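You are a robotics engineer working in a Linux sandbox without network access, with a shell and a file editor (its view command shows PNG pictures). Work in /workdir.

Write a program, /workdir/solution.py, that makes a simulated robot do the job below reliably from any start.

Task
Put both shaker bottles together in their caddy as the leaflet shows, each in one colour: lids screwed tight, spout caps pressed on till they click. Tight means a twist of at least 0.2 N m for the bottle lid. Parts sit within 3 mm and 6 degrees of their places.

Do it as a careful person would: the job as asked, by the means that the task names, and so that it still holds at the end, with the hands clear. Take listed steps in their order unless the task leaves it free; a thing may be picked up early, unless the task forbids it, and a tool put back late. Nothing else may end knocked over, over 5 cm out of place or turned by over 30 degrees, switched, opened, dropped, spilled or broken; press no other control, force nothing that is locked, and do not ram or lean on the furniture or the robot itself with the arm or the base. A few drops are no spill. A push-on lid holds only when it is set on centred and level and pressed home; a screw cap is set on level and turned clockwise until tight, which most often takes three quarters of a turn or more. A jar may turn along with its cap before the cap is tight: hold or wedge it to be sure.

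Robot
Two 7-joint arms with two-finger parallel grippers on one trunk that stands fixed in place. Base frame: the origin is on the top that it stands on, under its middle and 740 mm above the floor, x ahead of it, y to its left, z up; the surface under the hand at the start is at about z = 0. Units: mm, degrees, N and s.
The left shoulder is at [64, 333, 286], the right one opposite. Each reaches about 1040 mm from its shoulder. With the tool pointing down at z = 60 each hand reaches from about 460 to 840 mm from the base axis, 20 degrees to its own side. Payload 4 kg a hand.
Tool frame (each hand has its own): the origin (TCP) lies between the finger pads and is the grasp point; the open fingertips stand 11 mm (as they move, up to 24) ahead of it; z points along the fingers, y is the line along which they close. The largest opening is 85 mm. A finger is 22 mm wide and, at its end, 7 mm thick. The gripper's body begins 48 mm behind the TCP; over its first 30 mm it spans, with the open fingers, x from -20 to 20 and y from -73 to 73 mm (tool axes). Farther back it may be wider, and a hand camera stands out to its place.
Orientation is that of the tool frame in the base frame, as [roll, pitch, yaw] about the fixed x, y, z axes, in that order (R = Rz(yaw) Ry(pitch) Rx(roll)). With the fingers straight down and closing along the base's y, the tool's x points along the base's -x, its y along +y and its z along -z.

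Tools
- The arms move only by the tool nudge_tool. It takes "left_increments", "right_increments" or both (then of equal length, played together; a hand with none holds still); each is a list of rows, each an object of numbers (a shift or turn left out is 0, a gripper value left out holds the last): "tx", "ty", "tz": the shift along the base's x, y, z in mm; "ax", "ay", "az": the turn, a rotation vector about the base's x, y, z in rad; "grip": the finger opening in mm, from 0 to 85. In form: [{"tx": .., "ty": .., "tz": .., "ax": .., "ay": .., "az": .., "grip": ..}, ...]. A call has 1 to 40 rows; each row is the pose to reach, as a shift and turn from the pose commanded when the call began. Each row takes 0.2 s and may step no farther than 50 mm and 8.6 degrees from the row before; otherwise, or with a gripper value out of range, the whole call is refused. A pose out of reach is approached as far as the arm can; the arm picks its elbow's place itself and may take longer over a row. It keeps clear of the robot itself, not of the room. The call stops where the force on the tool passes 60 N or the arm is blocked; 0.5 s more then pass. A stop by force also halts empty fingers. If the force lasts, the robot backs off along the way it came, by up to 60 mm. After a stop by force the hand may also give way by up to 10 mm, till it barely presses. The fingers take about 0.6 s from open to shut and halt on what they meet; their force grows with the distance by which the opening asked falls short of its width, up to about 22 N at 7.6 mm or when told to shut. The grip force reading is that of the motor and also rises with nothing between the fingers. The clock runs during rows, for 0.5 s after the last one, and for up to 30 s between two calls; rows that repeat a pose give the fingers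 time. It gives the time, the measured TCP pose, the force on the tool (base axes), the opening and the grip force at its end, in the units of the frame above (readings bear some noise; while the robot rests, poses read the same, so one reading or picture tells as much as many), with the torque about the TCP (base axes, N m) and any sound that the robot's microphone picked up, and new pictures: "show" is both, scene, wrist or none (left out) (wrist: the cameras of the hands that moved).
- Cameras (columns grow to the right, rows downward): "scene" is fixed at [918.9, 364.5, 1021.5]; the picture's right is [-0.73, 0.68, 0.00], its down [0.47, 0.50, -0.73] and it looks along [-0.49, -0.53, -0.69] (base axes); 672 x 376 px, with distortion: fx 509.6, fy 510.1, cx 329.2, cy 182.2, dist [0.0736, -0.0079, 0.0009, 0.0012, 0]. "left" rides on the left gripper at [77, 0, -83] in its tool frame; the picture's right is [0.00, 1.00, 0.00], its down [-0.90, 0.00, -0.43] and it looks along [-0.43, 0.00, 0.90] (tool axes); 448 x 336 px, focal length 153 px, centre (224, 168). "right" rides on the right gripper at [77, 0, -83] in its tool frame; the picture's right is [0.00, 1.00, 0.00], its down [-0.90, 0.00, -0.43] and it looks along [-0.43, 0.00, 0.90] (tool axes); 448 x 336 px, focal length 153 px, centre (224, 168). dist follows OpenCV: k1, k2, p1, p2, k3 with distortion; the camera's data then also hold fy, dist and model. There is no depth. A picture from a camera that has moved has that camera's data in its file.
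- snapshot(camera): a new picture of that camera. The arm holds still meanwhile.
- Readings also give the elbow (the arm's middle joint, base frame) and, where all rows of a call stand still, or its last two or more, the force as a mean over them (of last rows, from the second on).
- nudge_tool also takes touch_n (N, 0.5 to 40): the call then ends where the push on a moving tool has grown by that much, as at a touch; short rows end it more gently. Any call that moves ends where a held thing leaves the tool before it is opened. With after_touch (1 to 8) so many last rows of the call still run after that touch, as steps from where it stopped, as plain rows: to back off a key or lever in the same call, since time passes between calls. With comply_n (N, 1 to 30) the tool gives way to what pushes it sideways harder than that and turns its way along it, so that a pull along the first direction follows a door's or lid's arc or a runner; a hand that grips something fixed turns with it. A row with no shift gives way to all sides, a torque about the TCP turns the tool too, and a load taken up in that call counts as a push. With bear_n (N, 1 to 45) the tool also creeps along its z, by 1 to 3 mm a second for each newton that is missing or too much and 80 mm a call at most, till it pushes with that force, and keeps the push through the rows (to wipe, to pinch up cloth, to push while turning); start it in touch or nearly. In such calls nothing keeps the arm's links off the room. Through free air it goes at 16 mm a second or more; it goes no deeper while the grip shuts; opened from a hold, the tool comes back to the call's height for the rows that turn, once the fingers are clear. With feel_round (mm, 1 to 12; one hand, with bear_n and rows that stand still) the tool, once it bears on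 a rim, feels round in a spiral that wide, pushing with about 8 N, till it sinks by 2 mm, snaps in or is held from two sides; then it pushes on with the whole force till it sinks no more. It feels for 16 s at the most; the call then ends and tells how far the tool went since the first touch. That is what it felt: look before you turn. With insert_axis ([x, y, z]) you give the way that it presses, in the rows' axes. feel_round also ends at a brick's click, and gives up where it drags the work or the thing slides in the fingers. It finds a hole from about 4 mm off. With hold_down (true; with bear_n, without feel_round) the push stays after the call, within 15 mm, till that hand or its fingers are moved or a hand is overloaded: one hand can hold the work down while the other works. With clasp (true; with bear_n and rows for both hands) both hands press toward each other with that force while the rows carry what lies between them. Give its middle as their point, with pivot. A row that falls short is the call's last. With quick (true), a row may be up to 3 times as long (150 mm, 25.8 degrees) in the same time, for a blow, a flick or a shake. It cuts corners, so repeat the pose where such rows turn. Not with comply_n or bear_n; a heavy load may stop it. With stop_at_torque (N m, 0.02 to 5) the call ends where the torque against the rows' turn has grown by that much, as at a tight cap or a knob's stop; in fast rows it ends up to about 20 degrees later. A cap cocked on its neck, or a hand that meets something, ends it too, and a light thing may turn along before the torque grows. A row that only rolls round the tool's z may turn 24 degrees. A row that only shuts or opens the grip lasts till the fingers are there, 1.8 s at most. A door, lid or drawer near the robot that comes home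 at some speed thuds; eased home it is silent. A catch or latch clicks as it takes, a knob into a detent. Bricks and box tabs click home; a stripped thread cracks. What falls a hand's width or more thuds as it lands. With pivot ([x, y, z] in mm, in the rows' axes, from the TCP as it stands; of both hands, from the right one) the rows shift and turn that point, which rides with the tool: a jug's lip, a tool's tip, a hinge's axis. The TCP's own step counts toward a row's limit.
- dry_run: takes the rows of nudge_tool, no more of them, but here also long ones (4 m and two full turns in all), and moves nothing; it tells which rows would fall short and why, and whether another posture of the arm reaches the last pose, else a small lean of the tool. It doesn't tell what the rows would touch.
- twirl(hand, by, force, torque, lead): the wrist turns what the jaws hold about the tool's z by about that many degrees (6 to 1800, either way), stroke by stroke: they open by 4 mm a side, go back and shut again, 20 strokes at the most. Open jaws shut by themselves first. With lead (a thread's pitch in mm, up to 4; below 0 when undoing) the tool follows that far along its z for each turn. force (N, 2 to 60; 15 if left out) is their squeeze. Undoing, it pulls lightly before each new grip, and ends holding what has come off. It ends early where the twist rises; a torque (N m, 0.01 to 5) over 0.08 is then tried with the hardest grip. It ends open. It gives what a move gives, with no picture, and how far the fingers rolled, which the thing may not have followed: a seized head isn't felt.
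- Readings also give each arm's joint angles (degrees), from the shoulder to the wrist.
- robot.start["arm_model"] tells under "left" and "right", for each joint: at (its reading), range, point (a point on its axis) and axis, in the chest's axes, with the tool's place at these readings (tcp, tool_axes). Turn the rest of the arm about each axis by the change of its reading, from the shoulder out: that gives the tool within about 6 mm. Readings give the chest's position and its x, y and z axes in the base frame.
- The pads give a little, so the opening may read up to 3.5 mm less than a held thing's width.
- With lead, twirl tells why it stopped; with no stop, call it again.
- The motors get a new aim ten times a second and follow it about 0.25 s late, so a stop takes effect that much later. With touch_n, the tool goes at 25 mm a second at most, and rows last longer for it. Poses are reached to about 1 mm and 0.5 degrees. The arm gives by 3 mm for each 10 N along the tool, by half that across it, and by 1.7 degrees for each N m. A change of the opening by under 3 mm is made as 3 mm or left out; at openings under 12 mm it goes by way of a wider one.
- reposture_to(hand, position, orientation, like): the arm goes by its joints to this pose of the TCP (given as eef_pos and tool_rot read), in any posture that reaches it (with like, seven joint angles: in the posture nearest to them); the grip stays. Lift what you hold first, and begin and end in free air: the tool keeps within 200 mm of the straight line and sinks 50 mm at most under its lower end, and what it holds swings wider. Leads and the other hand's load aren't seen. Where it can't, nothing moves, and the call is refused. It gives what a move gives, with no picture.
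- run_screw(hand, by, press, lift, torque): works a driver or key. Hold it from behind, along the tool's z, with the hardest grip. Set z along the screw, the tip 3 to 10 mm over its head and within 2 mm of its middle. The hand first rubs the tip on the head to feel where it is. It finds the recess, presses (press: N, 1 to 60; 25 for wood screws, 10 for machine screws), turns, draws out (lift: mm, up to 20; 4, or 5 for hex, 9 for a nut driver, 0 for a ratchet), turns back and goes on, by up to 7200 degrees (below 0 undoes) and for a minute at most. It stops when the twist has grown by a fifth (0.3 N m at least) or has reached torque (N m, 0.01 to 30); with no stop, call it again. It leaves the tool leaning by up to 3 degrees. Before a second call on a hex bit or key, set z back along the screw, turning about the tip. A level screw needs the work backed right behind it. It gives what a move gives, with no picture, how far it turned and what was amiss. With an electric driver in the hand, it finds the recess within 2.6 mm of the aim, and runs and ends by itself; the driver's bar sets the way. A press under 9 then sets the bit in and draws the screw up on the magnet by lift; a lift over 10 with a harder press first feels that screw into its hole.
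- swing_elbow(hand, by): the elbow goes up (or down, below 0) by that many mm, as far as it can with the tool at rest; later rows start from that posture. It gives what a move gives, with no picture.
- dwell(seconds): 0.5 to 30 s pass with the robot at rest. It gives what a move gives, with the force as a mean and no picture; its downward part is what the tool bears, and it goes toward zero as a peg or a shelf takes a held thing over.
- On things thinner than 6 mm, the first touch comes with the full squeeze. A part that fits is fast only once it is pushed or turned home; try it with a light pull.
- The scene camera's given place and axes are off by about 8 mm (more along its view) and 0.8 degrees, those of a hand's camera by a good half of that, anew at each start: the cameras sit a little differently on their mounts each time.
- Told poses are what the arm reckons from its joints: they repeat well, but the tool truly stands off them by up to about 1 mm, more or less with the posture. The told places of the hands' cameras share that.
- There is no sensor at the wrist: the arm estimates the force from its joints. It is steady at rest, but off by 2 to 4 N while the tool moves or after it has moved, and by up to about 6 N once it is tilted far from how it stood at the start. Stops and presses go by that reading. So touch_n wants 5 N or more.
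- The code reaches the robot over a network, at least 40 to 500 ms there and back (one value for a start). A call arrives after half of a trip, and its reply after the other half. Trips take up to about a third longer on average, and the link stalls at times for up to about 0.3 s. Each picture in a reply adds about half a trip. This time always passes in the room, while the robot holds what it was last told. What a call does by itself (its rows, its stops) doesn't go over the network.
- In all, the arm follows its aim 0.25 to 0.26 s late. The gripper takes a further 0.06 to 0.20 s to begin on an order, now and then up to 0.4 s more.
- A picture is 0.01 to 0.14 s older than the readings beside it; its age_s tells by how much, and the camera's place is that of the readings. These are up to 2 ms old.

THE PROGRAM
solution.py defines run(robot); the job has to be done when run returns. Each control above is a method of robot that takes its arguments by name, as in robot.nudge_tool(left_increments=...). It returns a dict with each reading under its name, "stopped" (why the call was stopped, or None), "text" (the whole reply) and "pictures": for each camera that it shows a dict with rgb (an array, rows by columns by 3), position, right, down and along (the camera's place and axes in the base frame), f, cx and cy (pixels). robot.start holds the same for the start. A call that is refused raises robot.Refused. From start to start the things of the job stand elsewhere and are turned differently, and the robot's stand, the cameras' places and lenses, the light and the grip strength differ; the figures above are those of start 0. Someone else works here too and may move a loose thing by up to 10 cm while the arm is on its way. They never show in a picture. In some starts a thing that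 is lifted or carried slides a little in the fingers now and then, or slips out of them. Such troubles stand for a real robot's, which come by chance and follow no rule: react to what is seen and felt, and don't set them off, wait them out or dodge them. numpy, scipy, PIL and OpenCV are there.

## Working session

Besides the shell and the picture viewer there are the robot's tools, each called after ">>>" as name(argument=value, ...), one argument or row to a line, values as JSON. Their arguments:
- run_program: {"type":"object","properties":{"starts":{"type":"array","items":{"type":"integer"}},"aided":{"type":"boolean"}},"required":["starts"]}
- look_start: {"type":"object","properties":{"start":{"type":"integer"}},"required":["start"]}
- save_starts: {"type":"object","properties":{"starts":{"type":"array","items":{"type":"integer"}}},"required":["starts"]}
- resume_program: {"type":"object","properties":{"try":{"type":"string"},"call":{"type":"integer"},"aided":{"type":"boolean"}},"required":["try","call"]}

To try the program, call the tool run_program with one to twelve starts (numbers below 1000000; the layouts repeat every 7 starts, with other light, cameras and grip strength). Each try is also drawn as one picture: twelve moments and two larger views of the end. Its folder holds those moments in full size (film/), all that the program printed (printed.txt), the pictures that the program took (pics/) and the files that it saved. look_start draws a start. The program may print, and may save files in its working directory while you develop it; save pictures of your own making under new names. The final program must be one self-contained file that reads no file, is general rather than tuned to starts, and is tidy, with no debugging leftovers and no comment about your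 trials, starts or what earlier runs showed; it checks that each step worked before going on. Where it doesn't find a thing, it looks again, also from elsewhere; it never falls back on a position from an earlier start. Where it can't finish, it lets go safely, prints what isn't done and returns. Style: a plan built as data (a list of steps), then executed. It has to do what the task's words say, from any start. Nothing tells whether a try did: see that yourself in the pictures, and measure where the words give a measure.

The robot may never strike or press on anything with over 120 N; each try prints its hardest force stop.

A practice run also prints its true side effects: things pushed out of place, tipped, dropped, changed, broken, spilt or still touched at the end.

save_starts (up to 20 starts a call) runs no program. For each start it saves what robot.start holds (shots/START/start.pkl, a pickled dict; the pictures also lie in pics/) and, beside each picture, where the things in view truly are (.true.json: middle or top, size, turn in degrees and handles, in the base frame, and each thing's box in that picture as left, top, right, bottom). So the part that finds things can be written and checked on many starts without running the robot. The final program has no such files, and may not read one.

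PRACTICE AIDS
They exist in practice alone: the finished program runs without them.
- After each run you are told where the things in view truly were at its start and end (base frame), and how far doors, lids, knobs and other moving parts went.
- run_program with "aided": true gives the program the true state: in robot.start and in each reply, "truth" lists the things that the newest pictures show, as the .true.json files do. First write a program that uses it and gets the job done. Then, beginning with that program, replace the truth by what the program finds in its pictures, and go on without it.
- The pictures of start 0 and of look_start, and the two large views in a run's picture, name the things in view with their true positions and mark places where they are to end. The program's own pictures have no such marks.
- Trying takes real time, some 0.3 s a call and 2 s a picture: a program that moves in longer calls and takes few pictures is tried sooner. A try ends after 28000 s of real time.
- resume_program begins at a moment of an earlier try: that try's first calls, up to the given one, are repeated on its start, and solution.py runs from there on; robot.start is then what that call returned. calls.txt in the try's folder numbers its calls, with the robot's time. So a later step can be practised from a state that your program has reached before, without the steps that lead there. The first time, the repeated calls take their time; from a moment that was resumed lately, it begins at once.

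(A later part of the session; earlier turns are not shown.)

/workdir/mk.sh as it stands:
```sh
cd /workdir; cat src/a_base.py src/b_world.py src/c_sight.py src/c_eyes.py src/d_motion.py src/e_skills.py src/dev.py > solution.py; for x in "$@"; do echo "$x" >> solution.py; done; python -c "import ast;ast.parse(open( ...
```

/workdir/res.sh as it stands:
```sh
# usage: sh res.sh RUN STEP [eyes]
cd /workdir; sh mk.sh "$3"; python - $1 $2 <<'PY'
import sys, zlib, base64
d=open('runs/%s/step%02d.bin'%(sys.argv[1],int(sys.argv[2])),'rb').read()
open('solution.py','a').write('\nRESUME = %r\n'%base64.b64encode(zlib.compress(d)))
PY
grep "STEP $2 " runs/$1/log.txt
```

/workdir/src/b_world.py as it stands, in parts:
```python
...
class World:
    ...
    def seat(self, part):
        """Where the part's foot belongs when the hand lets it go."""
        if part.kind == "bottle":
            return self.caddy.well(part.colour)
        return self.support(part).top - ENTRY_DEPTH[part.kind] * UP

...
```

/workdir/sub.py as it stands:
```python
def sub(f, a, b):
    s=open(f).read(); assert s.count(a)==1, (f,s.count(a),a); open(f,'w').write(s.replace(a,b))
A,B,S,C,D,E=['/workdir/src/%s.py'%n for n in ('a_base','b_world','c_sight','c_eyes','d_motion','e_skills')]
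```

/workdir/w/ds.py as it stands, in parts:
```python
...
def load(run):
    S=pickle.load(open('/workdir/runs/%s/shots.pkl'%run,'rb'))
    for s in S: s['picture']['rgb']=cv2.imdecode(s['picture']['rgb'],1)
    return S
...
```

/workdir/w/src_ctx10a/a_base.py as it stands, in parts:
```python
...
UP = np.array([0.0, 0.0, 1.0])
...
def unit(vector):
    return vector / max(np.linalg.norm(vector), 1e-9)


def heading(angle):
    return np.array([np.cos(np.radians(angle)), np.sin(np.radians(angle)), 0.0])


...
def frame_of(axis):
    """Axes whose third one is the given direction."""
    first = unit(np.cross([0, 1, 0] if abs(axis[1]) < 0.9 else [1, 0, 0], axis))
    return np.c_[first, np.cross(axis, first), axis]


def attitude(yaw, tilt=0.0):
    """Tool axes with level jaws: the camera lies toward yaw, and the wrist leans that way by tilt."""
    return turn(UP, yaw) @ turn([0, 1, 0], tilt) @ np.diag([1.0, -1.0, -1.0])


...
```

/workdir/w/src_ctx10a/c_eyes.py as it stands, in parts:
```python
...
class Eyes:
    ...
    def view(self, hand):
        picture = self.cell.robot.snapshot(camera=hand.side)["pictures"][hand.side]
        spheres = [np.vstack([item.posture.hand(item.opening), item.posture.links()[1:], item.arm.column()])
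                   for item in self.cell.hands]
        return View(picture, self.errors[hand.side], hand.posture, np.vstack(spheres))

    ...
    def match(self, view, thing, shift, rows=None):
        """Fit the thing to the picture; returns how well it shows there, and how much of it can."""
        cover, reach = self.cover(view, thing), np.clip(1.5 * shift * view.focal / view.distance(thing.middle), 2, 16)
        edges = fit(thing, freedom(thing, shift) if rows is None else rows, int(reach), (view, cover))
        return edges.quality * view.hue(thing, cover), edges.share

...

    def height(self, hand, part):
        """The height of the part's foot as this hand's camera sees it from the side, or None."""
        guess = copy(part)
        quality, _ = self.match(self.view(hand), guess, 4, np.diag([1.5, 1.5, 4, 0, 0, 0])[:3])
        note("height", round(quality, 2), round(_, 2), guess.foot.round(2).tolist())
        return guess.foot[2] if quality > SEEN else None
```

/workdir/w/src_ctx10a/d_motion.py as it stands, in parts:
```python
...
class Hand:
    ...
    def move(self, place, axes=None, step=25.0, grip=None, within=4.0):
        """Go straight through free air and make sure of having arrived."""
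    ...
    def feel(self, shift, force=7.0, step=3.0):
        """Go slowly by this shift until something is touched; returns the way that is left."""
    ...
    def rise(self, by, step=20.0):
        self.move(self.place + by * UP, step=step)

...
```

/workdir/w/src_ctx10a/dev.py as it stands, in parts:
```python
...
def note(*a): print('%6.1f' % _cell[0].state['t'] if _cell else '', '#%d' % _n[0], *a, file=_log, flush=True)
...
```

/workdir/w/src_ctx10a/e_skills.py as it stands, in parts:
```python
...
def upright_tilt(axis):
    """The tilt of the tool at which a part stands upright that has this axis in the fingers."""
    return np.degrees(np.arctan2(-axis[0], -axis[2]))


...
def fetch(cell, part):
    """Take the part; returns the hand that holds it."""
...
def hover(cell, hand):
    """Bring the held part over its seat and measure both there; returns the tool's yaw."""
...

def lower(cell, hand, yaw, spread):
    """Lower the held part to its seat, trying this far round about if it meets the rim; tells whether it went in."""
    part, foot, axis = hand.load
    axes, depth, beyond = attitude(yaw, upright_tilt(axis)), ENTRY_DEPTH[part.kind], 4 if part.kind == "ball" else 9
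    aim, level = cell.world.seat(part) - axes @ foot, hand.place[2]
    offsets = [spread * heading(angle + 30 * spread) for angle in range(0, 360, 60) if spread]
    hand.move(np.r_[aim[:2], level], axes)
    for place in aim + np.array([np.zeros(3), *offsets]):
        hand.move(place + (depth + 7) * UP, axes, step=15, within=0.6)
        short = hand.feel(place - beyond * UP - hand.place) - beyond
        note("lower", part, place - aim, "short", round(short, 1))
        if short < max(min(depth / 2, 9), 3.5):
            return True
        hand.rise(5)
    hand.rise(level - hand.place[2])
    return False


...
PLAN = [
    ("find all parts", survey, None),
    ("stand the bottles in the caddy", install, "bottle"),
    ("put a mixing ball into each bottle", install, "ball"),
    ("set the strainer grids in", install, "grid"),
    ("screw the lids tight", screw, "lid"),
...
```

```bash
cd /workdir && grep " T \|LOOK\|TROUBLE" runs/037_start100/log.txt | cut -c1-200
```

```text
 622.5 #387 LOOK True teal lid err [-0.2  0.3 -0.5] tilt 0/0.0 
 624.4 #389 LOOK True teal lid err [ 0.1  0.1 -0.5] tilt 0/0.0 
 638.5 #396 LOOK True teal bottle err [1.2 0.4 0. ] tilt 0/0.0 | HELD teal lid err [-1.1 -0.   0.1] tilt 0/0.1
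 641.5 #398 T above (0, 0) [ 213.4 -327.4  156.6] ttle [209.0, -328.0, 68.0] 0 grid [208.0, -328.0, 125.0] 0  lid [211.0, -327.0, 151.0] 0
 644.7 #400 T   touch short 2.0 [ 214.  -328.1  145.4] ttle [209.0, -328.0, 68.0] 0 grid [209.0, -328.0, 125.0] 0  lid [212.0, -328.0, 140.0] 6
 648.1 #403 T     shift [-2. -0. -0.] dz -2.1 [ 211.8 -328.1  143.3] ttle [208.0, -328.0, 68.0] 1 grid [209.0, -327.0, 127.0] 15  lid [209.0, -328.0, 138.0] 1
 650.1 #405 T above (1, 0) [ 215.  -327.8  156.4] ttle [211.0, -328.0, 81.0] 1 grid [212.0, -327.0, 140.0] 15  lid [212.0, -327.0, 151.0] 1
 653.2 #407 T   touch short 0.3 [ 214.5 -327.5  143.7] ttle [210.0, -328.0, 69.0] 1 grid [212.0, -327.0, 127.0] 15  lid [212.0, -327.0, 138.0] 1
 657.5 #411 T     shift [-2. -0. -0.] dz -0.4 [ 212.5 -327.4  143.3] ttle [208.0, -327.0, 68.0] 1 grid [210.0, -327.0, 127.0] 15  lid [210.0, -327.0, 138.0] 1
 660.6 #414 T     shift [2. 0. 0.] dz 0.6 [ 216.7 -327.8  144.3] ttle [211.0, -328.0, 69.0] 3 grid [214.0, -327.0, 128.0] 16  lid [214.0, -327.0, 139.0] 3
 664.7 #418 T     shift [0. 0. 0.] dz 0.0 [ 214.5 -328.2  143.7] ttle [210.0, -328.0, 69.0] 2 grid [212.0, -327.0, 127.0] 15  lid [212.0, -328.0, 138.0] 2
 666.7 #420 T above (2, 0) [ 215.8 -327.4  156.2] ttle [211.0, -328.0, 81.0] 2 grid [213.0, -327.0, 140.0] 15  lid [213.0, -327.0, 151.0] 2
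 669.8 #422 T   touch short 0.3 [ 215.3 -327.8  143.7] ttle [211.0, -328.0, 69.0] 2 grid [213.0, -327.0, 127.0] 15  lid [212.0, -328.0, 138.0] 2
 673.0 #425 T     shift [-2. -0. -0.] dz 0.5 [ 212.9 -328.1  144.2] ttle [209.0, -328.0, 69.0] 1 grid [210.0, -328.0, 128.0] 15  lid [210.0, -328.0, 138.0] 1
 675.2 #427 T     shift [2. 0. 0.] dz 0.5 [ 217.  -327.6  144.2] ttle [211.0, -328.0, 69.0] 3 grid [214.0, -327.0, 128.0] 16  lid [214.0, -327.0, 139.0] 3
 678.3 #430 T     shift [0. 0. 0.] dz 0.2 [ 214.9 -327.7  143.9] ttle [209.0, -328.0, 69.0] 2 grid [212.0, -327.0, 128.0] 16  lid [212.0, -328.0, 138.0] 2
 682.2 #434 T above (3, 0) [ 216.5 -328.   156.7] ttle [211.0, -328.0, 81.0] 2 grid [214.0, -327.0, 140.0] 16  lid [214.0, -328.0, 151.0] 2
 685.3 #436 T   touch short 0.8 [ 216.6 -327.7  144.2] ttle [211.0, -328.0, 69.0] 2 grid [214.0, -327.0, 128.0] 16  lid [214.0, -328.0, 139.0] 2
 688.7 #439 T     shift [-2. -0. -0.] dz -0.1 [ 215.1 -327.6  144.1] ttle [209.0, -327.0, 69.0] 2 grid [212.0, -327.0, 128.0] 16  lid [212.0, -327.0, 138.0] 2
 692.8 #443 T     shift [2. 0. 0.] dz -0.3 [ 218.4 -327.1  143.9] ttle [213.0, -328.0, 69.0] 2 grid [216.0, -327.0, 128.0] 16  lid [216.0, -327.0, 138.0] 2
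 697.0 #447 T     shift [0. 0. 0.] dz -0.3 [ 216.7 -327.3  143.9] ttle [211.0, -327.0, 69.0] 2 grid [214.0, -327.0, 128.0] 15  lid [214.0, -327.0, 138.0] 2
 700.0 #450 T above (-2, 0) [ 212.2 -327.4  156.3] ttle [207.0, -327.0, 81.0] 2 grid [209.0, -327.0, 140.0] 15  lid [209.0, -327.0, 151.0] 2
 703.0 #452 T   touch short 0.3 [ 211.1 -327.5  143.7] ttle [206.0, -327.0, 69.0] 2 grid [208.0, -327.0, 127.0] 15  lid [208.0, -327.0, 138.0] 2
 706.1 #455 T     shift [-2. -0. -0.] dz -0.1 [ 209.3 -327.8  143.6] ttle [205.0, -327.0, 68.0] 1 grid [207.0, -327.0, 127.0] 14  lid [207.0, -328.0, 138.0] 1
 708.3 #457 T     shift [2. 0. 0.] dz -0.1 [ 212.8 -327.2  143.6] ttle [208.0, -327.0, 69.0] 1 grid [210.0, -327.0, 127.0] 15  lid [210.0, -327.0, 138.0] 1
 711.5 #460 T     shift [0. 0. 0.] dz -0.2 [ 211.4 -327.7  143.5] ttle [208.0, -327.0, 68.0] 1 grid [209.0, -327.0, 127.0] 14  lid [209.0, -328.0, 138.0] 1
 713.5 #462 T above (-3, 0) [ 210.7 -327.5  156.3] ttle [207.0, -327.0, 81.0] 1 grid [208.0, -327.0, 140.0] 14  lid [208.0, -327.0, 151.0] 1
 716.5 #464 T   touch short 0.1 [ 210.8 -327.2  143.5] ttle [207.0, -327.0, 68.0] 1 grid [208.0, -327.0, 127.0] 14  lid [208.0, -327.0, 138.0] 1
 721.6 #469 T     shift [-2. -0. -0.] dz 0.0 [ 208.4 -327.4  143.5] ttle [204.0, -327.0, 68.0] 1 grid [206.0, -327.0, 127.0] 15  lid [205.0, -327.0, 138.0] 1
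 724.6 #472 T     shift [2. 0. 0.] dz 0.0 [ 212.9 -327.   143.5] ttle [209.0, -327.0, 68.0] 1 grid [210.0, -326.0, 127.0] 14  lid [210.0, -327.0, 138.0] 1
 729.7 #477 T     shift [0. 0. 0.] dz -0.1 [ 210.7 -327.4  143.4] ttle [206.0, -327.0, 69.0] 1 grid [208.0, -327.0, 127.0] 15  lid [208.0, -327.0, 138.0] 1
 731.7 #479 T above (-4, 0) [ 210.2 -327.6  156.1] ttle [206.0, -327.0, 81.0] 1 grid [207.0, -327.0, 140.0] 14  lid [207.0, -328.0, 150.0] 1
 734.8 #481 T   touch short 0.0 [ 210.  -327.8  143.4] ttle [206.0, -328.0, 68.0] 1 grid [207.0, -327.0, 127.0] 14  lid [207.0, -328.0, 138.0] 1
 738.0 #484 T     shift [-2. -0. -0.] dz -0.3 [ 207.5 -327.4  143.1] ttle [204.0, -327.0, 68.0] 0 grid [205.0, -327.0, 127.0] 14  lid [205.0, -328.0, 138.0] 0
 741.0 #487 T     shift [2. 0. 0.] dz 0.1 [ 212.2 -327.5  143.5] ttle [208.0, -327.0, 68.0] 1 grid [210.0, -327.0, 127.0] 14  lid [209.0, -327.0, 138.0] 1
 745.1 #491 T     shift [0. 0. 0.] dz -0.4 [ 209.9 -327.6  143. ] ttle [206.0, -327.0, 68.0] 0 grid [207.0, -327.0, 127.0] 14  lid [207.0, -328.0, 138.0] 0
 747.0 #493 T above (1.5, 1.5) [ 215.1 -326.4  156.7] ttle [211.0, -326.0, 82.0] 1 grid [212.0, -326.0, 140.0] 15  lid [212.0, -326.0, 151.0] 1
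 750.3 #495 T   touch short 0.1 [ 214.6 -326.1  143.5] ttle [211.0, -326.0, 68.0] 1 grid [212.0, -325.0, 127.0] 15  lid [212.0, -326.0, 138.0] 1
 754.5 #499 T     shift [-2. -0. -0.] dz -0.3 [ 213.  -326.4  143.2] ttle [209.0, -326.0, 68.0] 1 grid [210.0, -326.0, 127.0] 14  lid [210.0, -326.0, 138.0] 1
 757.7 #502 T     shift [2. 0. 0.] dz -0.1 [ 216.7 -325.8  143.4] ttle [213.0, -326.0, 68.0] 1 grid [214.0, -325.0, 127.0] 14  lid [214.0, -326.0, 138.0] 1
 762.9 #507 T     shift [0. 0. 0.] dz 0.0 [ 214.4 -326.   143.5] ttle [211.0, -326.0, 68.0] 1 grid [212.0, -326.0, 127.0] 14  lid [212.0, -326.0, 138.0] 1
 765.8 #510 T above (0, 2) [ 213.4 -325.3  156.3] ttle [210.0, -325.0, 81.0] 0 grid [211.0, -325.0, 140.0] 14  lid [210.0, -325.0, 151.0] 0
 768.9 #512 T   touch short -0.1 [ 213.4 -325.7  143.3] ttle [210.0, -325.0, 68.0] 1 grid [211.0, -325.0, 127.0] 14  lid [210.0, -326.0, 138.0] 1
 772.2 #515 T     shift [-2. -0. -0.] dz -0.2 [ 211.1 -325.4  143.1] ttle [208.0, -325.0, 68.0] 0 grid [209.0, -325.0, 127.0] 14  lid [208.0, -325.0, 138.0] 1
 777.2 #520 T     shift [2. 0. 0.] dz 0.3 [ 215.6 -325.5  143.6] ttle [212.0, -325.0, 68.0] 1 grid [213.0, -325.0, 127.0] 14  lid [213.0, -325.0, 138.0] 0
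 781.3 #524 T     shift [0. 0. 0.] dz -0.2 [ 213.5 -325.8  143.1] ttle [210.0, -326.0, 68.0] 0 grid [211.0, -325.0, 127.0] 14  lid [210.0, -326.0, 138.0] 0
 783.5 #526 T above (0, -2.5) [ 213.8 -329.7  156.3] ttle [210.0, -328.0, 81.0] 1 grid [211.0, -329.0, 140.0] 14  lid [211.0, -329.0, 151.0] 1
 786.6 #528 T   touch short -0.1 [ 213.8 -329.3  143.3] ttle [210.0, -328.0, 68.0] 1 grid [211.0, -329.0, 127.0] 13  lid [211.0, -329.0, 138.0] 1
 789.6 #531 T     shift [-2. -0. -0.] dz 0.1 [ 211.8 -329.1  143.4] ttle [208.0, -329.0, 68.0] 0 grid [209.0, -329.0, 127.0] 14  lid [209.0, -329.0, 138.0] 0
 793.7 #535 T     shift [2. 0. 0.] dz 0.0 [ 215.8 -329.7  143.3] ttle [213.0, -329.0, 68.0] 0 grid [213.0, -329.0, 127.0] 14  lid [213.0, -330.0, 138.0] 0
 796.9 #538 T     shift [0. 0. 0.] dz 0.0 [ 214.5 -328.9  143.3] ttle [212.0, -328.0, 68.0] 0 grid [212.0, -328.0, 127.0] 14  lid [211.0, -329.0, 138.0] 0
 799.9 #541 T above (-3, 1.5) [ 210.5 -326.1  156. ] ttle [207.0, -326.0, 81.0] 0 grid [208.0, -326.0, 140.0] 14  lid [207.0, -326.0, 151.0] 0
 803.0 #543 T   touch short -0.2 [ 210.4 -325.7  143.2] ttle [207.0, -325.0, 68.0] 1 grid [208.0, -325.0, 127.0] 14  lid [207.0, -326.0, 138.0] 1
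 807.3 #547 T     shift [-2. -0. -0.] dz 0.0 [ 208.1 -325.8  143.2] ttle [205.0, -325.0, 68.0] 0 grid [206.0, -325.0, 127.0] 14  lid [205.0, -326.0, 138.0] 0
 812.5 #552 T     shift [2. 0. 0.] dz 0.2 [ 212.8 -325.7  143.4] ttle [209.0, -325.0, 68.0] 1 grid [210.0, -325.0, 127.0] 14  lid [210.0, -326.0, 138.0] 1
 816.5 #556 T     shift [0. 0. 0.] dz 0.0 [ 210.5 -325.8  143.2] ttle [208.0, -326.0, 68.0] 0 grid [208.0, -325.0, 127.0] 14  lid [208.0, -326.0, 138.0] 0
```

```bash
cd /workdir && python - <<'EOF'
from sub import *
sub(C,'''    def height(self, hand, part):''','''    def swing(self, hand):
        """By how many degrees the held part has tipped in the fingers, its top toward the camera."""
        part, foot, axis = hand.load
        part.foot, part.frame = hand.place + hand.axes @ foot, frame_of(hand.axes @ axis)
        across, jaws = unit(np.cross(hand.axes[:, 1], UP)), hand.axes[:, 1]
        rows = np.array([np.r_[0.5 * across, 0, 0, 0], np.r_[0.5 * jaws, 0, 0, 0], np.r_[0.5 * UP, 0, 0, 0],
                         np.r_[0.7 * across, 5 * jaws]])
        quality, _ = self.match(self.view(hand), part, 3, rows)
        hand.load = part, hand.axes.T @ (part.foot - hand.place), hand.axes.T @ part.axis
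        note("swing", round(quality, 2), round(_, 2), round(upright_tilt(hand.load[2]) - upright_tilt(axis), 1), hand.load[1] - foot)
        return upright_tilt(axis) - upright_tilt(hand.load[2])

    def height(self, hand, part):''')
EOF
cat > w/exp2.py <<'EOF'
def _T(cell, tag):
    o = []
    for t in _truth[0] or []:
        if 'size' in t and np.linalg.norm(np.array(t['centre'])[:2] - [209, -327]) < 50 and t['name'] != 'bottle caddy':
            o.append('%s %s %s' % (t['name'][-4:], t['centre'], t['tilt']))
    note('T', tag, cell.hands[1].place, *o)
def _exp(cell, lid):
    if lid.colour != 'teal': return
    hand = fetch(cell, lid); yaw = hover(cell, hand)
    for off in OFFS:
        part, foot, axis = hand.load
        axes = attitude(yaw, upright_tilt(axis)); aim = cell.world.seat(part) - axes @ foot
        hand.move(np.r_[aim[:2], hand.place[2]], axes)
        place = aim + np.r_[off, 0]
        hand.move(place + 13 * UP, axes, step=15, within=0.6); keep = hand.load; s = cell.eyes.swing(hand); hand.load = keep; _T(cell, 'above %s swing %.1f' % (off, s))
        short = hand.feel(place - 9 * UP - hand.place) - 9;  s = cell.eyes.swing(hand); _T(cell, '  touch short %.1f swing %.1f' % (short, s))
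        hand.rise(13); keep = hand.load; s = cell.eyes.swing(hand); hand.load = keep; _T(cell, '  lifted swing %.1f' % s)
    raise KeyError('end')
OFFS = [(1,0),(-4.5,0),(1.5,0),(-2,3),(-5,0),(1,1.5),(-2,0)]
PLAN[4] = (PLAN[4][0], _exp, 'lid')
EOF
sh res.sh 034_start100 8 "$(cat w/exp2.py)" | head -1
```

```text
 611.5 #383 STEP 8 screw teal lid
```

>>> resume_program(
  try="034_start100",
  call=383,
  aided=true,
)

```text
start 100: the program ran to its end; ended at 685 s after 72 calls; force stops 0; side effects: shaker lid is still touched; picture: runs/038_start100/film.png
truly, at the start (base frame, mm): bottle caddy middle [205.0, -378.0, 17.0], turned -94.0 degrees; shaker bottle middle [229.0, -118.0, 62.0], turned -90.0 degrees; mixing ball middle [119.0, -118.0, 18.0], turned -90.0 degrees; strainer grid middle [161.0, -660.0, 17.0], turned -96.0 degrees; shaker bottle middle [229.0, -28.0, 52.0], turned -90.0 degrees; mixing ball middle [119.0, -28.0, 18.0], turned -90.0 degrees; strainer grid middle [151.0, -750.0, 17.0], turned -96.0 degrees; bottle lid middle [235.0, -759.0, 22.0], turned -96.0 degrees; spout cap middle [76.0, -741.0, 12.0], turned -96.0 degrees; bottle lid middle [245.0, -670.0, 22.0], turned -96.0 degrees; spout cap middle [86.0, -652.0, 12.0], turned -96.0 degrees; shaker leaflet middle [479.0, -355.0, 133.0], turned -85.0 degrees; bottle tray middle [179.0, -73.0, 8.0], turned -90.0 degrees; napkin middle [351.0, 257.0, 18.0], its own corners [[315.0, 211.0, 1.0], [266.0, 279.0, 15.0], [380.0, 358.0, 1.0], [467.0, 147.0, 1.0]], 32% lying open
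truly, at the end (base frame, mm): bottle caddy middle [213.0, -378.0, 17.0], turned -98.0 degrees; shaker bottle middle [215.0, -328.0, 90.0], turned -102.0 degrees; shaker bottle middle [206.0, -427.0, 58.0], turned 165.0 degrees; mixing ball middle [211.0, -434.0, 29.0], turned 48.0 degrees; bottle lid middle [209.0, -327.0, 159.0], turned -16.0 degrees; spout cap middle [76.0, -741.0, 12.0], turned -96.0 degrees; bottle lid middle [206.0, -427.0, 112.0], turned 99.0 degrees; spout cap middle [86.0, -652.0, 12.0], turned -96.0 degrees; shaker leaflet middle [479.0, -355.0, 133.0], turned -85.0 degrees; bottle tray middle [179.0, -73.0, 8.0], turned -90.0 degrees; napkin middle [351.0, 257.0, 18.0], its own corners [[315.0, 211.0, 1.0], [266.0, 279.0, 15.0], [380.0, 358.0, 1.0], [467.0, 147.0, 1.0]], 32% lying open; bottle lid tray middle [166.0, -706.0, 8.0], turned -96.0 degrees
Traceback (most recent call last):
  File "solution.py", line 1765, in run
    if carry_out(cell, skill, kind):
       ~~~~~~~~~^^^^^^^^^^^^^^^^^^^
  File "solution.py", line 1649, in carry_out
    skill(cell, *pending[0])
    ~~~~~^^^^^^^^^^^^^^^^^^^
  File "solution.py", line 1789, in _exp
    raise KeyError('end')
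KeyError: 'end'
```

```bash
cd /workdir && grep " T \|LOOK\|TROUBLE\| swing \| load " runs/038_start100/log.txt | cut -c1-200
```

```text
 622.5 #387 LOOK True teal lid err [-0.1  0.2 -0.5] tilt 0/0.0 
 624.4 #389 LOOK True teal lid err [ 0.1  0.1 -0.5] tilt 0/0.0 
 638.5 #396 load teal lid [(np.float64(0.78), [-0.2, 0.3, 0.3], np.float64(-0.0)), (np.float64(0.78), [-0.4, 0.2, 0.5], np.float64(-0.2)), (np.float64(0.72), [-0.5, 0.3, 0.2], np.float64(-0.2))]
 638.5 #396 LOOK True teal bottle err [1.1 0.6 0. ] tilt 0/0.0 | HELD teal lid err [-0.3  0.4 -0.1] tilt 0/0.2
 641.4 #399 swing 0.74 0.65 -2.9 [-0.3 -0.5  0.9]
 641.4 #399 T above (1, 0) swing 2.9 [ 214.9 -326.8  156.2] ttle [209.0, -328.0, 68.0] 0 grid [208.0, -328.0, 125.0] 0  lid [212.0, -327.0, 151.0] 0
 645.6 #403 swing 0.78 0.61 -6.3 [-1.  -0.5  0.6]
 645.6 #403 T   touch short -0.9 swing 6.3 [ 214.4 -327.5  142. ] ttle [209.0, -327.0, 69.0] 1 grid [211.0, -329.0, 125.0] 1  lid [211.0, -327.0, 138.0] 1
 646.7 #405 swing 0.78 0.66 -0.7 [-0.2 -0.2 -0.1]
 646.7 #405 T   lifted swing 0.7 [ 214.9 -327.2  154.6] ttle [210.0, -327.0, 81.0] 2 grid [212.0, -328.0, 138.0] 2  lid [212.0, -327.0, 151.0] 2
 649.7 #409 swing 0.79 0.66 -4.4 [-0.8  0.4  0.2]
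 649.7 #409 T above (-4.5, 0) swing 4.4 [ 207.8 -327.6  156.9] ttle [206.0, -328.0, 83.0] 1 grid [206.0, -329.0, 140.0] 1  lid [205.0, -328.0, 153.0] 1
 652.8 #412 swing 0.8 0.62 -4.2 [-0.6  0.3  0.2]
 652.8 #412 T   touch short -1.6 swing 4.2 [ 208.6 -327.6  142.1] ttle [207.0, -328.0, 68.0] 1 grid [207.0, -329.0, 125.0] 1  lid [206.0, -328.0, 138.0] 1
 653.9 #414 swing 0.79 0.66 -0.9 [-0.3 -0.3 -0.1]
 653.9 #414 T   lifted swing 0.9 [ 208.1 -328.   154.7] ttle [207.0, -329.0, 81.0] 1 grid [206.0, -329.0, 137.0] 1  lid [206.0, -328.0, 150.0] 1
 656.9 #418 swing 0.81 0.67 -1.5 [-0.4  0.  -0. ]
 656.9 #418 T above (1.5, 0) swing 1.5 [ 213.4 -327.3  157.1] ttle [216.0, -328.0, 83.0] 4 grid [213.0, -328.0, 140.0] 4  lid [211.0, -327.0, 153.0] 4
 660.0 #421 swing 0.82 0.69 -2.3 [-0.4  0.3 -0.1]
 660.0 #421 T   touch short -0.9 swing 2.3 [ 213.3 -327.1  143.1] ttle [215.0, -328.0, 69.0] 3 grid [213.0, -328.0, 126.0] 3  lid [212.0, -327.0, 139.0] 3
 661.1 #423 swing 0.79 0.7 0.1 [-0.1 -0.6  0.2]
 661.1 #423 T   lifted swing -0.1 [ 213.1 -327.1  156.8] ttle [215.0, -327.0, 83.0] 3 grid [213.0, -328.0, 139.0] 3  lid [211.0, -327.0, 152.0] 3
 665.1 #428 swing 0.81 0.69 0.3 [ 0.1 -0.4  0.3]
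 665.1 #428 T above (-2, 3) swing -0.3 [ 209.3 -324.6  156.6] ttle [214.0, -325.0, 83.0] 5 grid [209.0, -326.0, 139.0] 5  lid [208.0, -324.0, 152.0] 5
 667.1 #430 swing 0.8 0.66 -0.1 [ 0.1 -0.1  0.2]
 667.1 #430 T   touch short 2.7 swing 0.1 [ 209.7 -323.   146.7] ttle [214.0, -323.0, 73.0] 5 grid [210.0, -324.0, 129.0] 5  lid [208.0, -323.0, 142.0] 5
 668.1 #432 swing 0.78 0.67 0.1 [-0.1 -0.   0.2]
 668.1 #432 T   lifted swing -0.1 [ 210.1 -322.7  159.9] ttle [214.0, -323.0, 86.0] 5 grid [210.0, -324.0, 142.0] 5  lid [208.0, -323.0, 155.0] 5
 671.1 #436 swing 0.81 0.69 0.4 [ 0.  -0.3 -0.1]
 671.1 #436 T above (-5, 0) swing -0.4 [ 206.3 -327.7  157.2] ttle [211.0, -329.0, 83.0] 5 grid [206.0, -329.0, 140.0] 5  lid [205.0, -328.0, 153.0] 5
 672.8 #438 swing 0.82 0.67 0.4 [-0.1 -0.2  0. ]
 672.8 #438 T   touch short 3.6 swing -0.4 [ 207.4 -327.4  147.7] ttle [212.0, -329.0, 74.0] 5 grid [207.0, -329.0, 130.0] 5  lid [206.0, -327.0, 143.0] 5
 673.9 #440 swing 0.84 0.69 0.2 [-0.1  0.1 -0.3]
 673.9 #440 T   lifted swing -0.2 [ 206.5 -327.1  161.2] ttle [211.0, -328.0, 88.0] 5 grid [206.0, -329.0, 144.0] 5  lid [205.0, -327.0, 157.0] 5
 675.9 #443 swing 0.82 0.7 -0.1 [-0.1  0.1 -0. ]
 675.9 #443 T above (1, 1.5) swing 0.1 [ 212.5 -326.   157.3] ttle [217.0, -327.0, 83.0] 5 grid [212.0, -327.0, 140.0] 5  lid [211.0, -326.0, 153.0] 5
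 679.0 #446 swing 0.78 0.68 -1.1 [-0.3 -0.2  0.2]
 679.0 #446 T   touch short -0.2 swing 1.1 [ 213.9 -326.3  143.9] ttle [217.0, -327.0, 70.0] 4 grid [214.0, -328.0, 126.0] 4  lid [212.0, -326.0, 139.0] 4
 680.0 #448 swing 0.81 0.69 0.0 [-0.2  0.3 -0.1]
 680.0 #448 T   lifted swing -0.0 [ 213.9 -326.   156.5] ttle [217.0, -327.0, 83.0] 4 grid [213.0, -327.0, 139.0] 4  lid [212.0, -326.0, 152.0] 4
 682.1 #451 swing 0.81 0.67 0.1 [-0.   0.1 -0.3]
 682.1 #451 T above (-2, 0) swing -0.1 [ 209.6 -327.7  157.3] ttle [215.0, -329.0, 84.0] 5 grid [210.0, -329.0, 140.0] 5  lid [208.0, -328.0, 153.0] 5
 683.6 #453 swing 0.82 0.68 0.5 [-0.1  0.2 -0.4]
 683.6 #453 T   touch short 5.7 swing -0.5 [ 210.8 -327.1  150. ] ttle [215.0, -328.0, 76.0] 5 grid [211.0, -329.0, 133.0] 5  lid [209.0, -327.0, 146.0] 5
 684.7 #455 swing 0.81 0.71 -0.0 [ 0.1 -0.3  0.2]
 684.7 #455 T   lifted swing 0.0 [ 210.9 -326.9  163.8] ttle [215.0, -328.0, 90.0] 5 grid [211.0, -328.0, 146.0] 5  lid [209.0, -327.0, 159.0] 5
```

```bash
cd /workdir && cp w/src_ctx10a/c_eyes.py src/c_eyes.py && python - <<'EOF'
from sub import *
sub(E,'''def lower(cell, hand, yaw, spread):''','''def bed_down(hand, yaw):
    """Feel round about for a lower seat, since a lid can hang askew on the rim and the grid's knob."""
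    start, axes = hand.place, hand.axes
    for distance, angle in ((2, 180), (2, 0), (2, 90), (2, 270), (0, 0)):
        hand.rise(6)
        hand.move(start + distance * heading(yaw + angle) + 6 * UP, axes, within=0.6)
        hand.feel(-12 * UP)
        note("bed", distance, angle, round(hand.place[2] - start[2], 1))
        if hand.place[2] < start[2] - 1:
            return


def lower(cell, hand, yaw, spread):''')
sub(E,'''4 if part.kind == "ball" else 9''','''0 if part.kind == "ball" else 9''')
sub(E,'''        if short < max(min(depth / 2, 9), 3.5):
            return True
''','''        if short < max(min(depth / 2, 9), 3.5):
            if part.kind == "lid" and short > 0.5:
                bed_down(hand, yaw)
            return True
''')
EOF
cat > w/exp3.py <<'EOF'
_lower = lower; _done = set()
def _off(cell, hand, yaw, spread):
    part, foot, axis = hand.load
    if part.kind == 'lid' and part.name not in _done:
        _done.add(part.name); g = np.random.default_rng(int(cell.state['t'] * 10))
        a, d = g.choice([0, 180, 0, 180, 45, 135, 225, 315, 20, 160]), g.uniform(2, 3.6)
        note('INJECT', part, a, round(d, 1))
        hand.load = part, foot - hand.axes.T @ (d * heading(yaw + a)), axis
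    return _lower(cell, hand, yaw, spread)
lower = _off
_cs = check_seated
def check_seated(cell, hand, part):
    _cs(cell, hand, part)
    if part.kind == 'lid': note('AFTER', *['%s %s %s' % (t['name'][-4:], t['centre'], t['tilt']) for t in _truth[0] or [] if 'size' in t and np.linalg.norm((np.array(t['centre']) - part.foot)[:2]) < 30 and 'ball' not in t['name']])
SKIP = ('finish', 'cap')
EOF
sh mk.sh "$(cat w/exp3.py)"
```

```text
(no output)
```

>>> run_program(
  starts=[90,91,92,93,94,95,96,100],
  aided=true,
)

```text
start 90: the program ran to its end; ended at 654 s after 365 calls; force stops 0; side effects: none; picture: runs/039_start90/film.png
truly, at the start (base frame, mm): bottle caddy middle [200.0, -351.0, 17.0], turned 77.0 degrees; shaker bottle middle [172.0, -599.0, 62.0], turned 91.0 degrees; mixing ball middle [282.0, -597.0, 18.0], turned 91.0 degrees; strainer grid middle [262.0, -57.0, 17.0], turned 100.0 degrees; shaker bottle middle [173.0, -689.0, 52.0], turned 91.0 degrees; mixing ball middle [283.0, -687.0, 18.0], turned 91.0 degrees; strainer grid middle [247.0, 32.0, 17.0], turned 100.0 degrees; bottle lid middle [163.0, 17.0, 22.0], turned 100.0 degrees; spout cap middle [321.0, 45.0, 12.0], turned 100.0 degrees; bottle lid middle [179.0, -72.0, 22.0], turned 100.0 degrees; spout cap middle [336.0, -44.0, 12.0], turned 100.0 degrees; bottle tray middle [222.0, -643.0, 8.0], turned 91.0 degrees; napkin middle [49.0, -957.0, 18.0], its own corners [[85.0, -911.0, 1.0], [134.0, -979.0, 15.0], [20.0, -1058.0, 1.0], [-67.0, -847.0, 1.0]], 32% lying open; bottle lid tray middle [245.0, -14.0, 8.0], turned 100.0 degrees
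truly, at the end (base frame, mm): bottle caddy middle [195.0, -354.0, 17.0], turned 79.0 degrees; shaker bottle middle [186.0, -403.0, 68.0], turned 67.0 degrees; mixing ball middle [208.0, -305.0, 29.0], turned 151.0 degrees; strainer grid middle [187.0, -403.0, 125.0], turned 9.0 degrees; shaker bottle middle [205.0, -305.0, 58.0], turned 176.0 degrees; strainer grid middle [205.0, -305.0, 105.0], turned 79.0 degrees; bottle lid middle [186.0, -403.0, 138.0], turned -6.0 degrees; spout cap middle [321.0, 45.0, 12.0], turned 100.0 degrees; bottle lid middle [205.0, -305.0, 118.0], turned 111.0 degrees; spout cap middle [336.0, -44.0, 12.0], turned 100.0 degrees; bottle tray middle [222.0, -643.0, 8.0], turned 91.0 degrees; napkin middle [49.0, -957.0, 18.0], its own corners [[85.0, -911.0, 1.0], [134.0, -979.0, 15.0], [20.0, -1058.0, 1.0], [-67.0, -847.0, 1.0]], 32% lying open
Mishap: the teal bottle has slipped out of the fingers
DONE

start 91: the program ran to its end; ended at 471 s after 284 calls; force stops 0; side effects: none; picture: runs/039_start91/film.png
truly, at the start (base frame, mm): bottle caddy middle [205.0, -308.0, 17.0], turned 98.0 degrees; shaker bottle middle [180.0, -595.0, 62.0], turned 90.0 degrees; mixing ball middle [290.0, -595.0, 18.0], turned 90.0 degrees; strainer grid middle [240.0, -57.0, 17.0], turned 87.0 degrees; shaker bottle middle [180.0, -685.0, 52.0], turned 90.0 degrees; mixing ball middle [290.0, -685.0, 18.0], turned 90.0 degrees; strainer grid middle [244.0, 33.0, 17.0], turned 87.0 degrees; bottle lid middle [159.0, 37.0, 22.0], turned 87.0 degrees; spout cap middle [319.0, 30.0, 12.0], turned 87.0 degrees; bottle lid middle [155.0, -53.0, 22.0], turned 87.0 degrees; spout cap middle [315.0, -60.0, 12.0], turned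 87.0 degrees; bottle tray middle [230.0, -640.0, 8.0], turned 90.0 degrees; bottle lid tray middle [232.0, -12.0, 8.0], turned 87.0 degrees
truly, at the end (base frame, mm): bottle caddy middle [205.0, -308.0, 17.0], turned 98.0 degrees; shaker bottle middle [211.0, -356.0, 68.0], turned 150.0 degrees; mixing ball middle [200.0, -259.0, 29.0], turned 166.0 degrees; shaker bottle middle [198.0, -257.0, 58.0], turned -164.0 degrees; strainer grid middle [198.0, -258.0, 105.0], turned 73.0 degrees; bottle lid middle [211.0, -356.0, 138.0], turned 0.0 degrees; spout cap middle [319.0, 30.0, 12.0], turned 87.0 degrees; bottle lid middle [198.0, -257.0, 118.0], turned 90.0 degrees; spout cap middle [315.0, -60.0, 12.0], turned 87.0 degrees; bottle tray middle [230.0, -640.0, 8.0], turned 90.0 degrees; napkin middle [49.0, -957.0, 18.0], its own corners [[85.0, -911.0, 1.0], [134.0, -979.0, 15.0], [20.0, -1058.0, 1.0], [-67.0, -847.0, 1.0]], 32% lying open
DONE

start 92: the program ran to its end; ended at 490 s after 302 calls; force stops 0; side effects: none; picture: runs/039_start92/film.png
truly, at the start (base frame, mm): bottle caddy middle [206.0, -323.0, 17.0], turned 103.0 degrees; shaker bottle middle [180.0, -595.0, 62.0], turned 90.0 degrees; mixing ball middle [290.0, -595.0, 18.0], turned 90.0 degrees; strainer grid middle [219.0, -52.0, 17.0], turned 91.0 degrees; shaker bottle middle [180.0, -685.0, 52.0], turned 90.0 degrees; mixing ball middle [290.0, -685.0, 18.0], turned 90.0 degrees; strainer grid middle [217.0, 38.0, 17.0], turned 91.0 degrees; bottle lid middle [132.0, 37.0, 22.0], turned 91.0 degrees; spout cap middle [292.0, 40.0, 12.0], turned 91.0 degrees; bottle lid middle [134.0, -53.0, 22.0], turned 91.0 degrees; spout cap middle [294.0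, -50.0, 12.0], turned 91.0 degrees; bottle tray middle [230.0, -640.0, 8.0], turned 90.0 degrees; napkin middle [49.0, -957.0, 18.0], its own corners [[85.0, -911.0, 1.0], [134.0, -979.0, 15.0], [20.0, -1058.0, 1.0], [-67.0, -847.0, 1.0]], 32% lying open; bottle lid tray middle [208.0, -7.0, 8.0], turned 91.0 degrees
truly, at the end (base frame, mm): bottle caddy middle [207.0, -323.0, 17.0], turned 102.0 degrees; shaker bottle middle [218.0, -371.0, 68.0], turned 134.0 degrees; mixing ball middle [220.0, -373.0, 29.0], turned 120.0 degrees; strainer grid middle [218.0, -370.0, 125.0], turned 16.0 degrees; shaker bottle middle [197.0, -275.0, 58.0], turned -179.0 degrees; mixing ball middle [198.0, -277.0, 29.0], turned 166.0 degrees; strainer grid middle [197.0, -275.0, 105.0], turned 77.0 degrees; bottle lid middle [218.0, -371.0, 138.0], turned 1.0 degrees; spout cap middle [292.0, 40.0, 12.0], turned 91.0 degrees; bottle lid middle [197.0, -275.0, 118.0], turned 91.0 degrees; spout cap middle [294.0, -50.0, 12.0], turned 91.0 degrees; bottle tray middle [230.0, -640.0, 8.0], turned 90.0 degrees; napkin middle [49.0, -957.0, 18.0], its own corners [[85.0, -911.0, 1.0], [134.0, -979.0, 15.0], [20.0, -1058.0, 1.0], [-67.0, -847.0, 1.0]], 32% lying open
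DONE

start 93: the program ran to its end; ended at 490 s after 290 calls; force stops 0; side effects: none; picture: runs/039_start93/film.png
truly, at the start (base frame, mm): bottle caddy middle [205.0, -378.0, 17.0], turned -94.0 degrees; shaker bottle middle [229.0, -118.0, 62.0], turned -90.0 degrees; mixing ball middle [119.0, -118.0, 18.0], turned -90.0 degrees; strainer grid middle [161.0, -660.0, 17.0], turned -96.0 degrees; shaker bottle middle [229.0, -28.0, 52.0], turned -90.0 degrees; mixing ball middle [119.0, -28.0, 18.0], turned -90.0 degrees; strainer grid middle [151.0, -750.0, 17.0], turned -96.0 degrees; bottle lid middle [235.0, -759.0, 22.0], turned -96.0 degrees; spout cap middle [76.0, -741.0, 12.0], turned -96.0 degrees; bottle lid middle [245.0, -670.0, 22.0], turned -96.0 degrees; spout cap middle [86.0, -652.0, 12.0], turned -96.0 degrees; bottle lid tray middle [166.0, -706.0, 8.0], turned -96.0 degrees; shaker leaflet middle [479.0, -355.0, 133.0], turned -85.0 degrees
truly, at the end (base frame, mm): bottle caddy middle [206.0, -378.0, 17.0], turned -94.0 degrees; shaker bottle middle [211.0, -328.0, 68.0], turned -105.0 degrees; mixing ball middle [208.0, -428.0, 29.0], turned 168.0 degrees; shaker bottle middle [201.0, -427.0, 58.0], turned 179.0 degrees; bottle lid middle [211.0, -328.0, 138.0], turned -15.0 degrees; spout cap middle [76.0, -741.0, 12.0], turned -96.0 degrees; bottle lid middle [201.0, -427.0, 118.0], turned -70.0 degrees; spout cap middle [86.0, -652.0, 12.0], turned -96.0 degrees; napkin middle [351.0, 257.0, 18.0], its own corners [[315.0, 211.0, 1.0], [266.0, 279.0, 15.0], [380.0, 358.0, 1.0], [467.0, 147.0, 1.0]], 32% lying open; bottle lid tray middle [166.0, -706.0, 8.0], turned -96.0 degrees
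DONE

start 94: the program ran to its end; ended at 454 s after 273 calls; force stops 0; side effects: none; picture: runs/039_start94/film.png
truly, at the start (base frame, mm): bottle caddy middle [222.0, -382.0, 17.0], turned 127.0 degrees; shaker bottle middle [180.0, -595.0, 62.0], turned 90.0 degrees; mixing ball middle [290.0, -595.0, 18.0], turned 90.0 degrees; strainer grid middle [237.0, -48.0, 17.0], turned 103.0 degrees; shaker bottle middle [180.0, -685.0, 52.0], turned 90.0 degrees; mixing ball middle [290.0, -685.0, 18.0], turned 90.0 degrees; strainer grid middle [218.0, 39.0, 17.0], turned 103.0 degrees; bottle lid middle [135.0, 21.0, 22.0], turned 103.0 degrees; spout cap middle [291.0, 56.0, 12.0], turned 103.0 degrees; bottle lid middle [155.0, -67.0, 22.0], turned 103.0 degrees; spout cap middle [311.0, -32.0, 12.0], turned 103.0 degrees; bottle tray middle [230.0, -640.0, 8.0], turned 90.0 degrees; napkin middle [49.0, -957.0, 18.0], its own corners [[84.0, -911.0, 1.0], [134.0, -979.0, 15.0], [20.0, -1058.0, 1.0], [-68.0, -847.0, 1.0]], 32% lying open; bottle lid tray middle [218.0, -7.0, 8.0], turned 103.0 degrees
truly, at the end (base frame, mm): bottle caddy middle [222.0, -382.0, 17.0], turned 127.0 degrees; shaker bottle middle [252.0, -423.0, 68.0], turned 143.0 degrees; mixing ball middle [200.0, -343.0, 29.0], turned 130.0 degrees; strainer grid middle [252.0, -422.0, 125.0], turned 7.0 degrees; shaker bottle middle [191.0, -342.0, 58.0], turned 165.0 degrees; strainer grid middle [191.0, -342.0, 105.0], turned 39.0 degrees; bottle lid middle [252.0, -423.0, 138.0], turned -1.0 degrees; spout cap middle [291.0, 56.0, 12.0], turned 103.0 degrees; bottle lid middle [191.0, -342.0, 118.0], turned 27.0 degrees; spout cap middle [311.0,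 -32.0, 12.0], turned 103.0 degrees; bottle tray middle [230.0, -640.0, 8.0], turned 90.0 degrees; napkin middle [49.0, -957.0, 18.0], its own corners [[84.0, -911.0, 1.0], [134.0, -979.0, 15.0], [20.0, -1058.0, 1.0], [-68.0, -847.0, 1.0]], 32% lying open
Mishap: the teal bottle has slipped out of the fingers
DONE

start 95: the program ran to its end; ended at 556 s after 309 calls; force stops 0; side effects: none; picture: runs/039_start95/film.png
truly, at the start (base frame, mm): bottle caddy middle [195.0, -352.0, 17.0], turned 99.0 degrees; shaker bottle middle [172.0, -587.0, 62.0], turned 93.0 degrees; mixing ball middle [282.0, -582.0, 18.0], turned 93.0 degrees; strainer grid middle [227.0, -61.0, 17.0], turned 87.0 degrees; shaker bottle middle [177.0, -677.0, 52.0], turned 93.0 degrees; mixing ball middle [286.0, -672.0, 18.0], turned 93.0 degrees; strainer grid middle [232.0, 29.0, 17.0], turned 87.0 degrees; bottle lid middle [147.0, 33.0, 22.0], turned 87.0 degrees; spout cap middle [307.0, 25.0, 12.0], turned 87.0 degrees; bottle lid middle [143.0, -57.0, 22.0], turned 87.0 degrees; spout cap middle [302.0, -65.0, 12.0], turned 87.0 degrees; bottle lid tray middle [220.0, -16.0, 8.0], turned 87.0 degrees; bottle tray middle [224.0, -629.0, 8.0], turned 93.0 degrees; napkin middle [49.0, -957.0, 18.0], its own corners [[85.0, -911.0, 1.0], [134.0, -979.0, 15.0], [20.0, -1058.0, 1.0], [-67.0, -847.0, 1.0]], 32% lying open
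truly, at the end (base frame, mm): bottle caddy middle [194.0, -353.0, 17.0], turned 100.0 degrees; shaker bottle middle [203.0, -402.0, 68.0], turned 137.0 degrees; mixing ball middle [187.0, -303.0, 29.0], turned 151.0 degrees; strainer grid middle [204.0, -401.0, 125.0], turned -5.0 degrees; shaker bottle middle [186.0, -303.0, 58.0], turned 177.0 degrees; bottle lid middle [203.0, -402.0, 138.0], turned -17.0 degrees; spout cap middle [307.0, 25.0, 12.0], turned 87.0 degrees; bottle lid middle [186.0, -303.0, 118.0], turned 106.0 degrees; spout cap middle [302.0, -65.0, 12.0], turned 87.0 degrees; bottle tray middle [224.0, -629.0, 8.0], turned 93.0 degrees; napkin middle [49.0, -957.0, 18.0], its own corners [[85.0, -911.0, 1.0], [134.0, -979.0, 15.0], [20.0, -1058.0, 1.0], [-67.0, -847.0, 1.0]], 32% lying open
DONE

start 96: the program ran to its end; ended at 553 s after 306 calls; force stops 0; side effects: none; picture: runs/039_start96/film.png
truly, at the start (base frame, mm): bottle caddy middle [214.0, -319.0, 17.0], turned 102.0 degrees; shaker bottle middle [230.0, -545.0, 62.0], turned 90.0 degrees; mixing ball middle [340.0, -545.0, 18.0], turned 90.0 degrees; strainer grid middle [293.0, 5.0, 17.0], turned 90.0 degrees; shaker bottle middle [230.0, -635.0, 52.0], turned 90.0 degrees; mixing ball middle [340.0, -635.0, 18.0], turned 90.0 degrees; strainer grid middle [293.0, 95.0, 17.0], turned 90.0 degrees; bottle lid middle [208.0, 94.0, 22.0], turned 90.0 degrees; spout cap middle [368.0, 95.0, 12.0], turned 90.0 degrees; bottle lid middle [208.0, 4.0, 22.0], turned 90.0 degrees; spout cap middle [368.0, 5.0, 12.0], turned 90.0 degrees; bottle lid tray middle [283.0, 50.0, 8.0], turned 90.0 degrees; bottle tray middle [280.0, -590.0, 8.0], turned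 90.0 degrees
truly, at the end (base frame, mm): bottle caddy middle [214.0, -319.0, 17.0], turned 102.0 degrees; shaker bottle middle [224.0, -367.0, 68.0], turned 131.0 degrees; mixing ball middle [205.0, -273.0, 29.0], turned 164.0 degrees; shaker bottle middle [203.0, -270.0, 58.0], turned -180.0 degrees; strainer grid middle [203.0, -271.0, 105.0], turned 61.0 degrees; bottle lid middle [224.0, -367.0, 138.0], turned 0.0 degrees; spout cap middle [368.0, 95.0, 12.0], turned 90.0 degrees; bottle lid middle [205.0, -276.0, 117.0], turned 74.0 degrees; spout cap middle [368.0, 5.0, 12.0], turned 90.0 degrees; napkin middle [99.0, -907.0, 18.0], its own corners [[134.0, -861.0, 1.0], [184.0, -929.0, 15.0], [70.0, -1008.0, 1.0], [-18.0, -797.0, 1.0]], 32% lying open; bottle tray middle [280.0, -590.0, 8.0], turned 90.0 degrees
Mishap: the yellow grid has slipped out of the fingers
DONE

start 100: the program ran to its end; ended at 502 s after 305 calls; force stops 0; side effects: none; picture: runs/039_start100/film.png
truly, at the start (base frame, mm): bottle caddy middle [205.0, -378.0, 17.0], turned -94.0 degrees; shaker bottle middle [229.0, -118.0, 62.0], turned -90.0 degrees; mixing ball middle [119.0, -118.0, 18.0], turned -90.0 degrees; strainer grid middle [161.0, -660.0, 17.0], turned -96.0 degrees; shaker bottle middle [229.0, -28.0, 52.0], turned -90.0 degrees; mixing ball middle [119.0, -28.0, 18.0], turned -90.0 degrees; strainer grid middle [151.0, -750.0, 17.0], turned -96.0 degrees; bottle lid middle [235.0, -759.0, 22.0], turned -96.0 degrees; spout cap middle [76.0, -741.0, 12.0], turned -96.0 degrees; bottle lid middle [245.0, -670.0, 22.0], turned -96.0 degrees; spout cap middle [86.0, -652.0, 12.0], turned -96.0 degrees; shaker leaflet middle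 [479.0, -355.0, 133.0], turned -85.0 degrees; bottle tray middle [179.0, -73.0, 8.0], turned -90.0 degrees; napkin middle [351.0, 257.0, 18.0], its own corners [[315.0, 211.0, 1.0], [266.0, 279.0, 15.0], [380.0, 358.0, 1.0], [467.0, 147.0, 1.0]], 32% lying open
truly, at the end (base frame, mm): bottle caddy middle [205.0, -378.0, 17.0], turned -94.0 degrees; shaker bottle middle [210.0, -328.0, 68.0], turned -104.0 degrees; mixing ball middle [208.0, -423.0, 29.0], turned -157.0 degrees; shaker bottle middle [202.0, -429.0, 58.0], turned -178.0 degrees; mixing ball middle [218.0, -319.0, 29.0], turned -65.0 degrees; bottle lid middle [210.0, -328.0, 138.0], turned -16.0 degrees; spout cap middle [76.0, -741.0, 12.0], turned -96.0 degrees; bottle lid middle [202.0, -429.0, 118.0], turned -67.0 degrees; spout cap middle [86.0, -652.0, 12.0], turned -96.0 degrees; napkin middle [351.0, 257.0, 18.0], its own corners [[315.0, 211.0, 1.0], [266.0, 279.0, 15.0], [380.0, 358.0, 1.0], [467.0, 147.0, 1.0]], 32% lying open; bottle lid tray middle [166.0, -706.0, 8.0], turned -96.0 degrees
DONE
```

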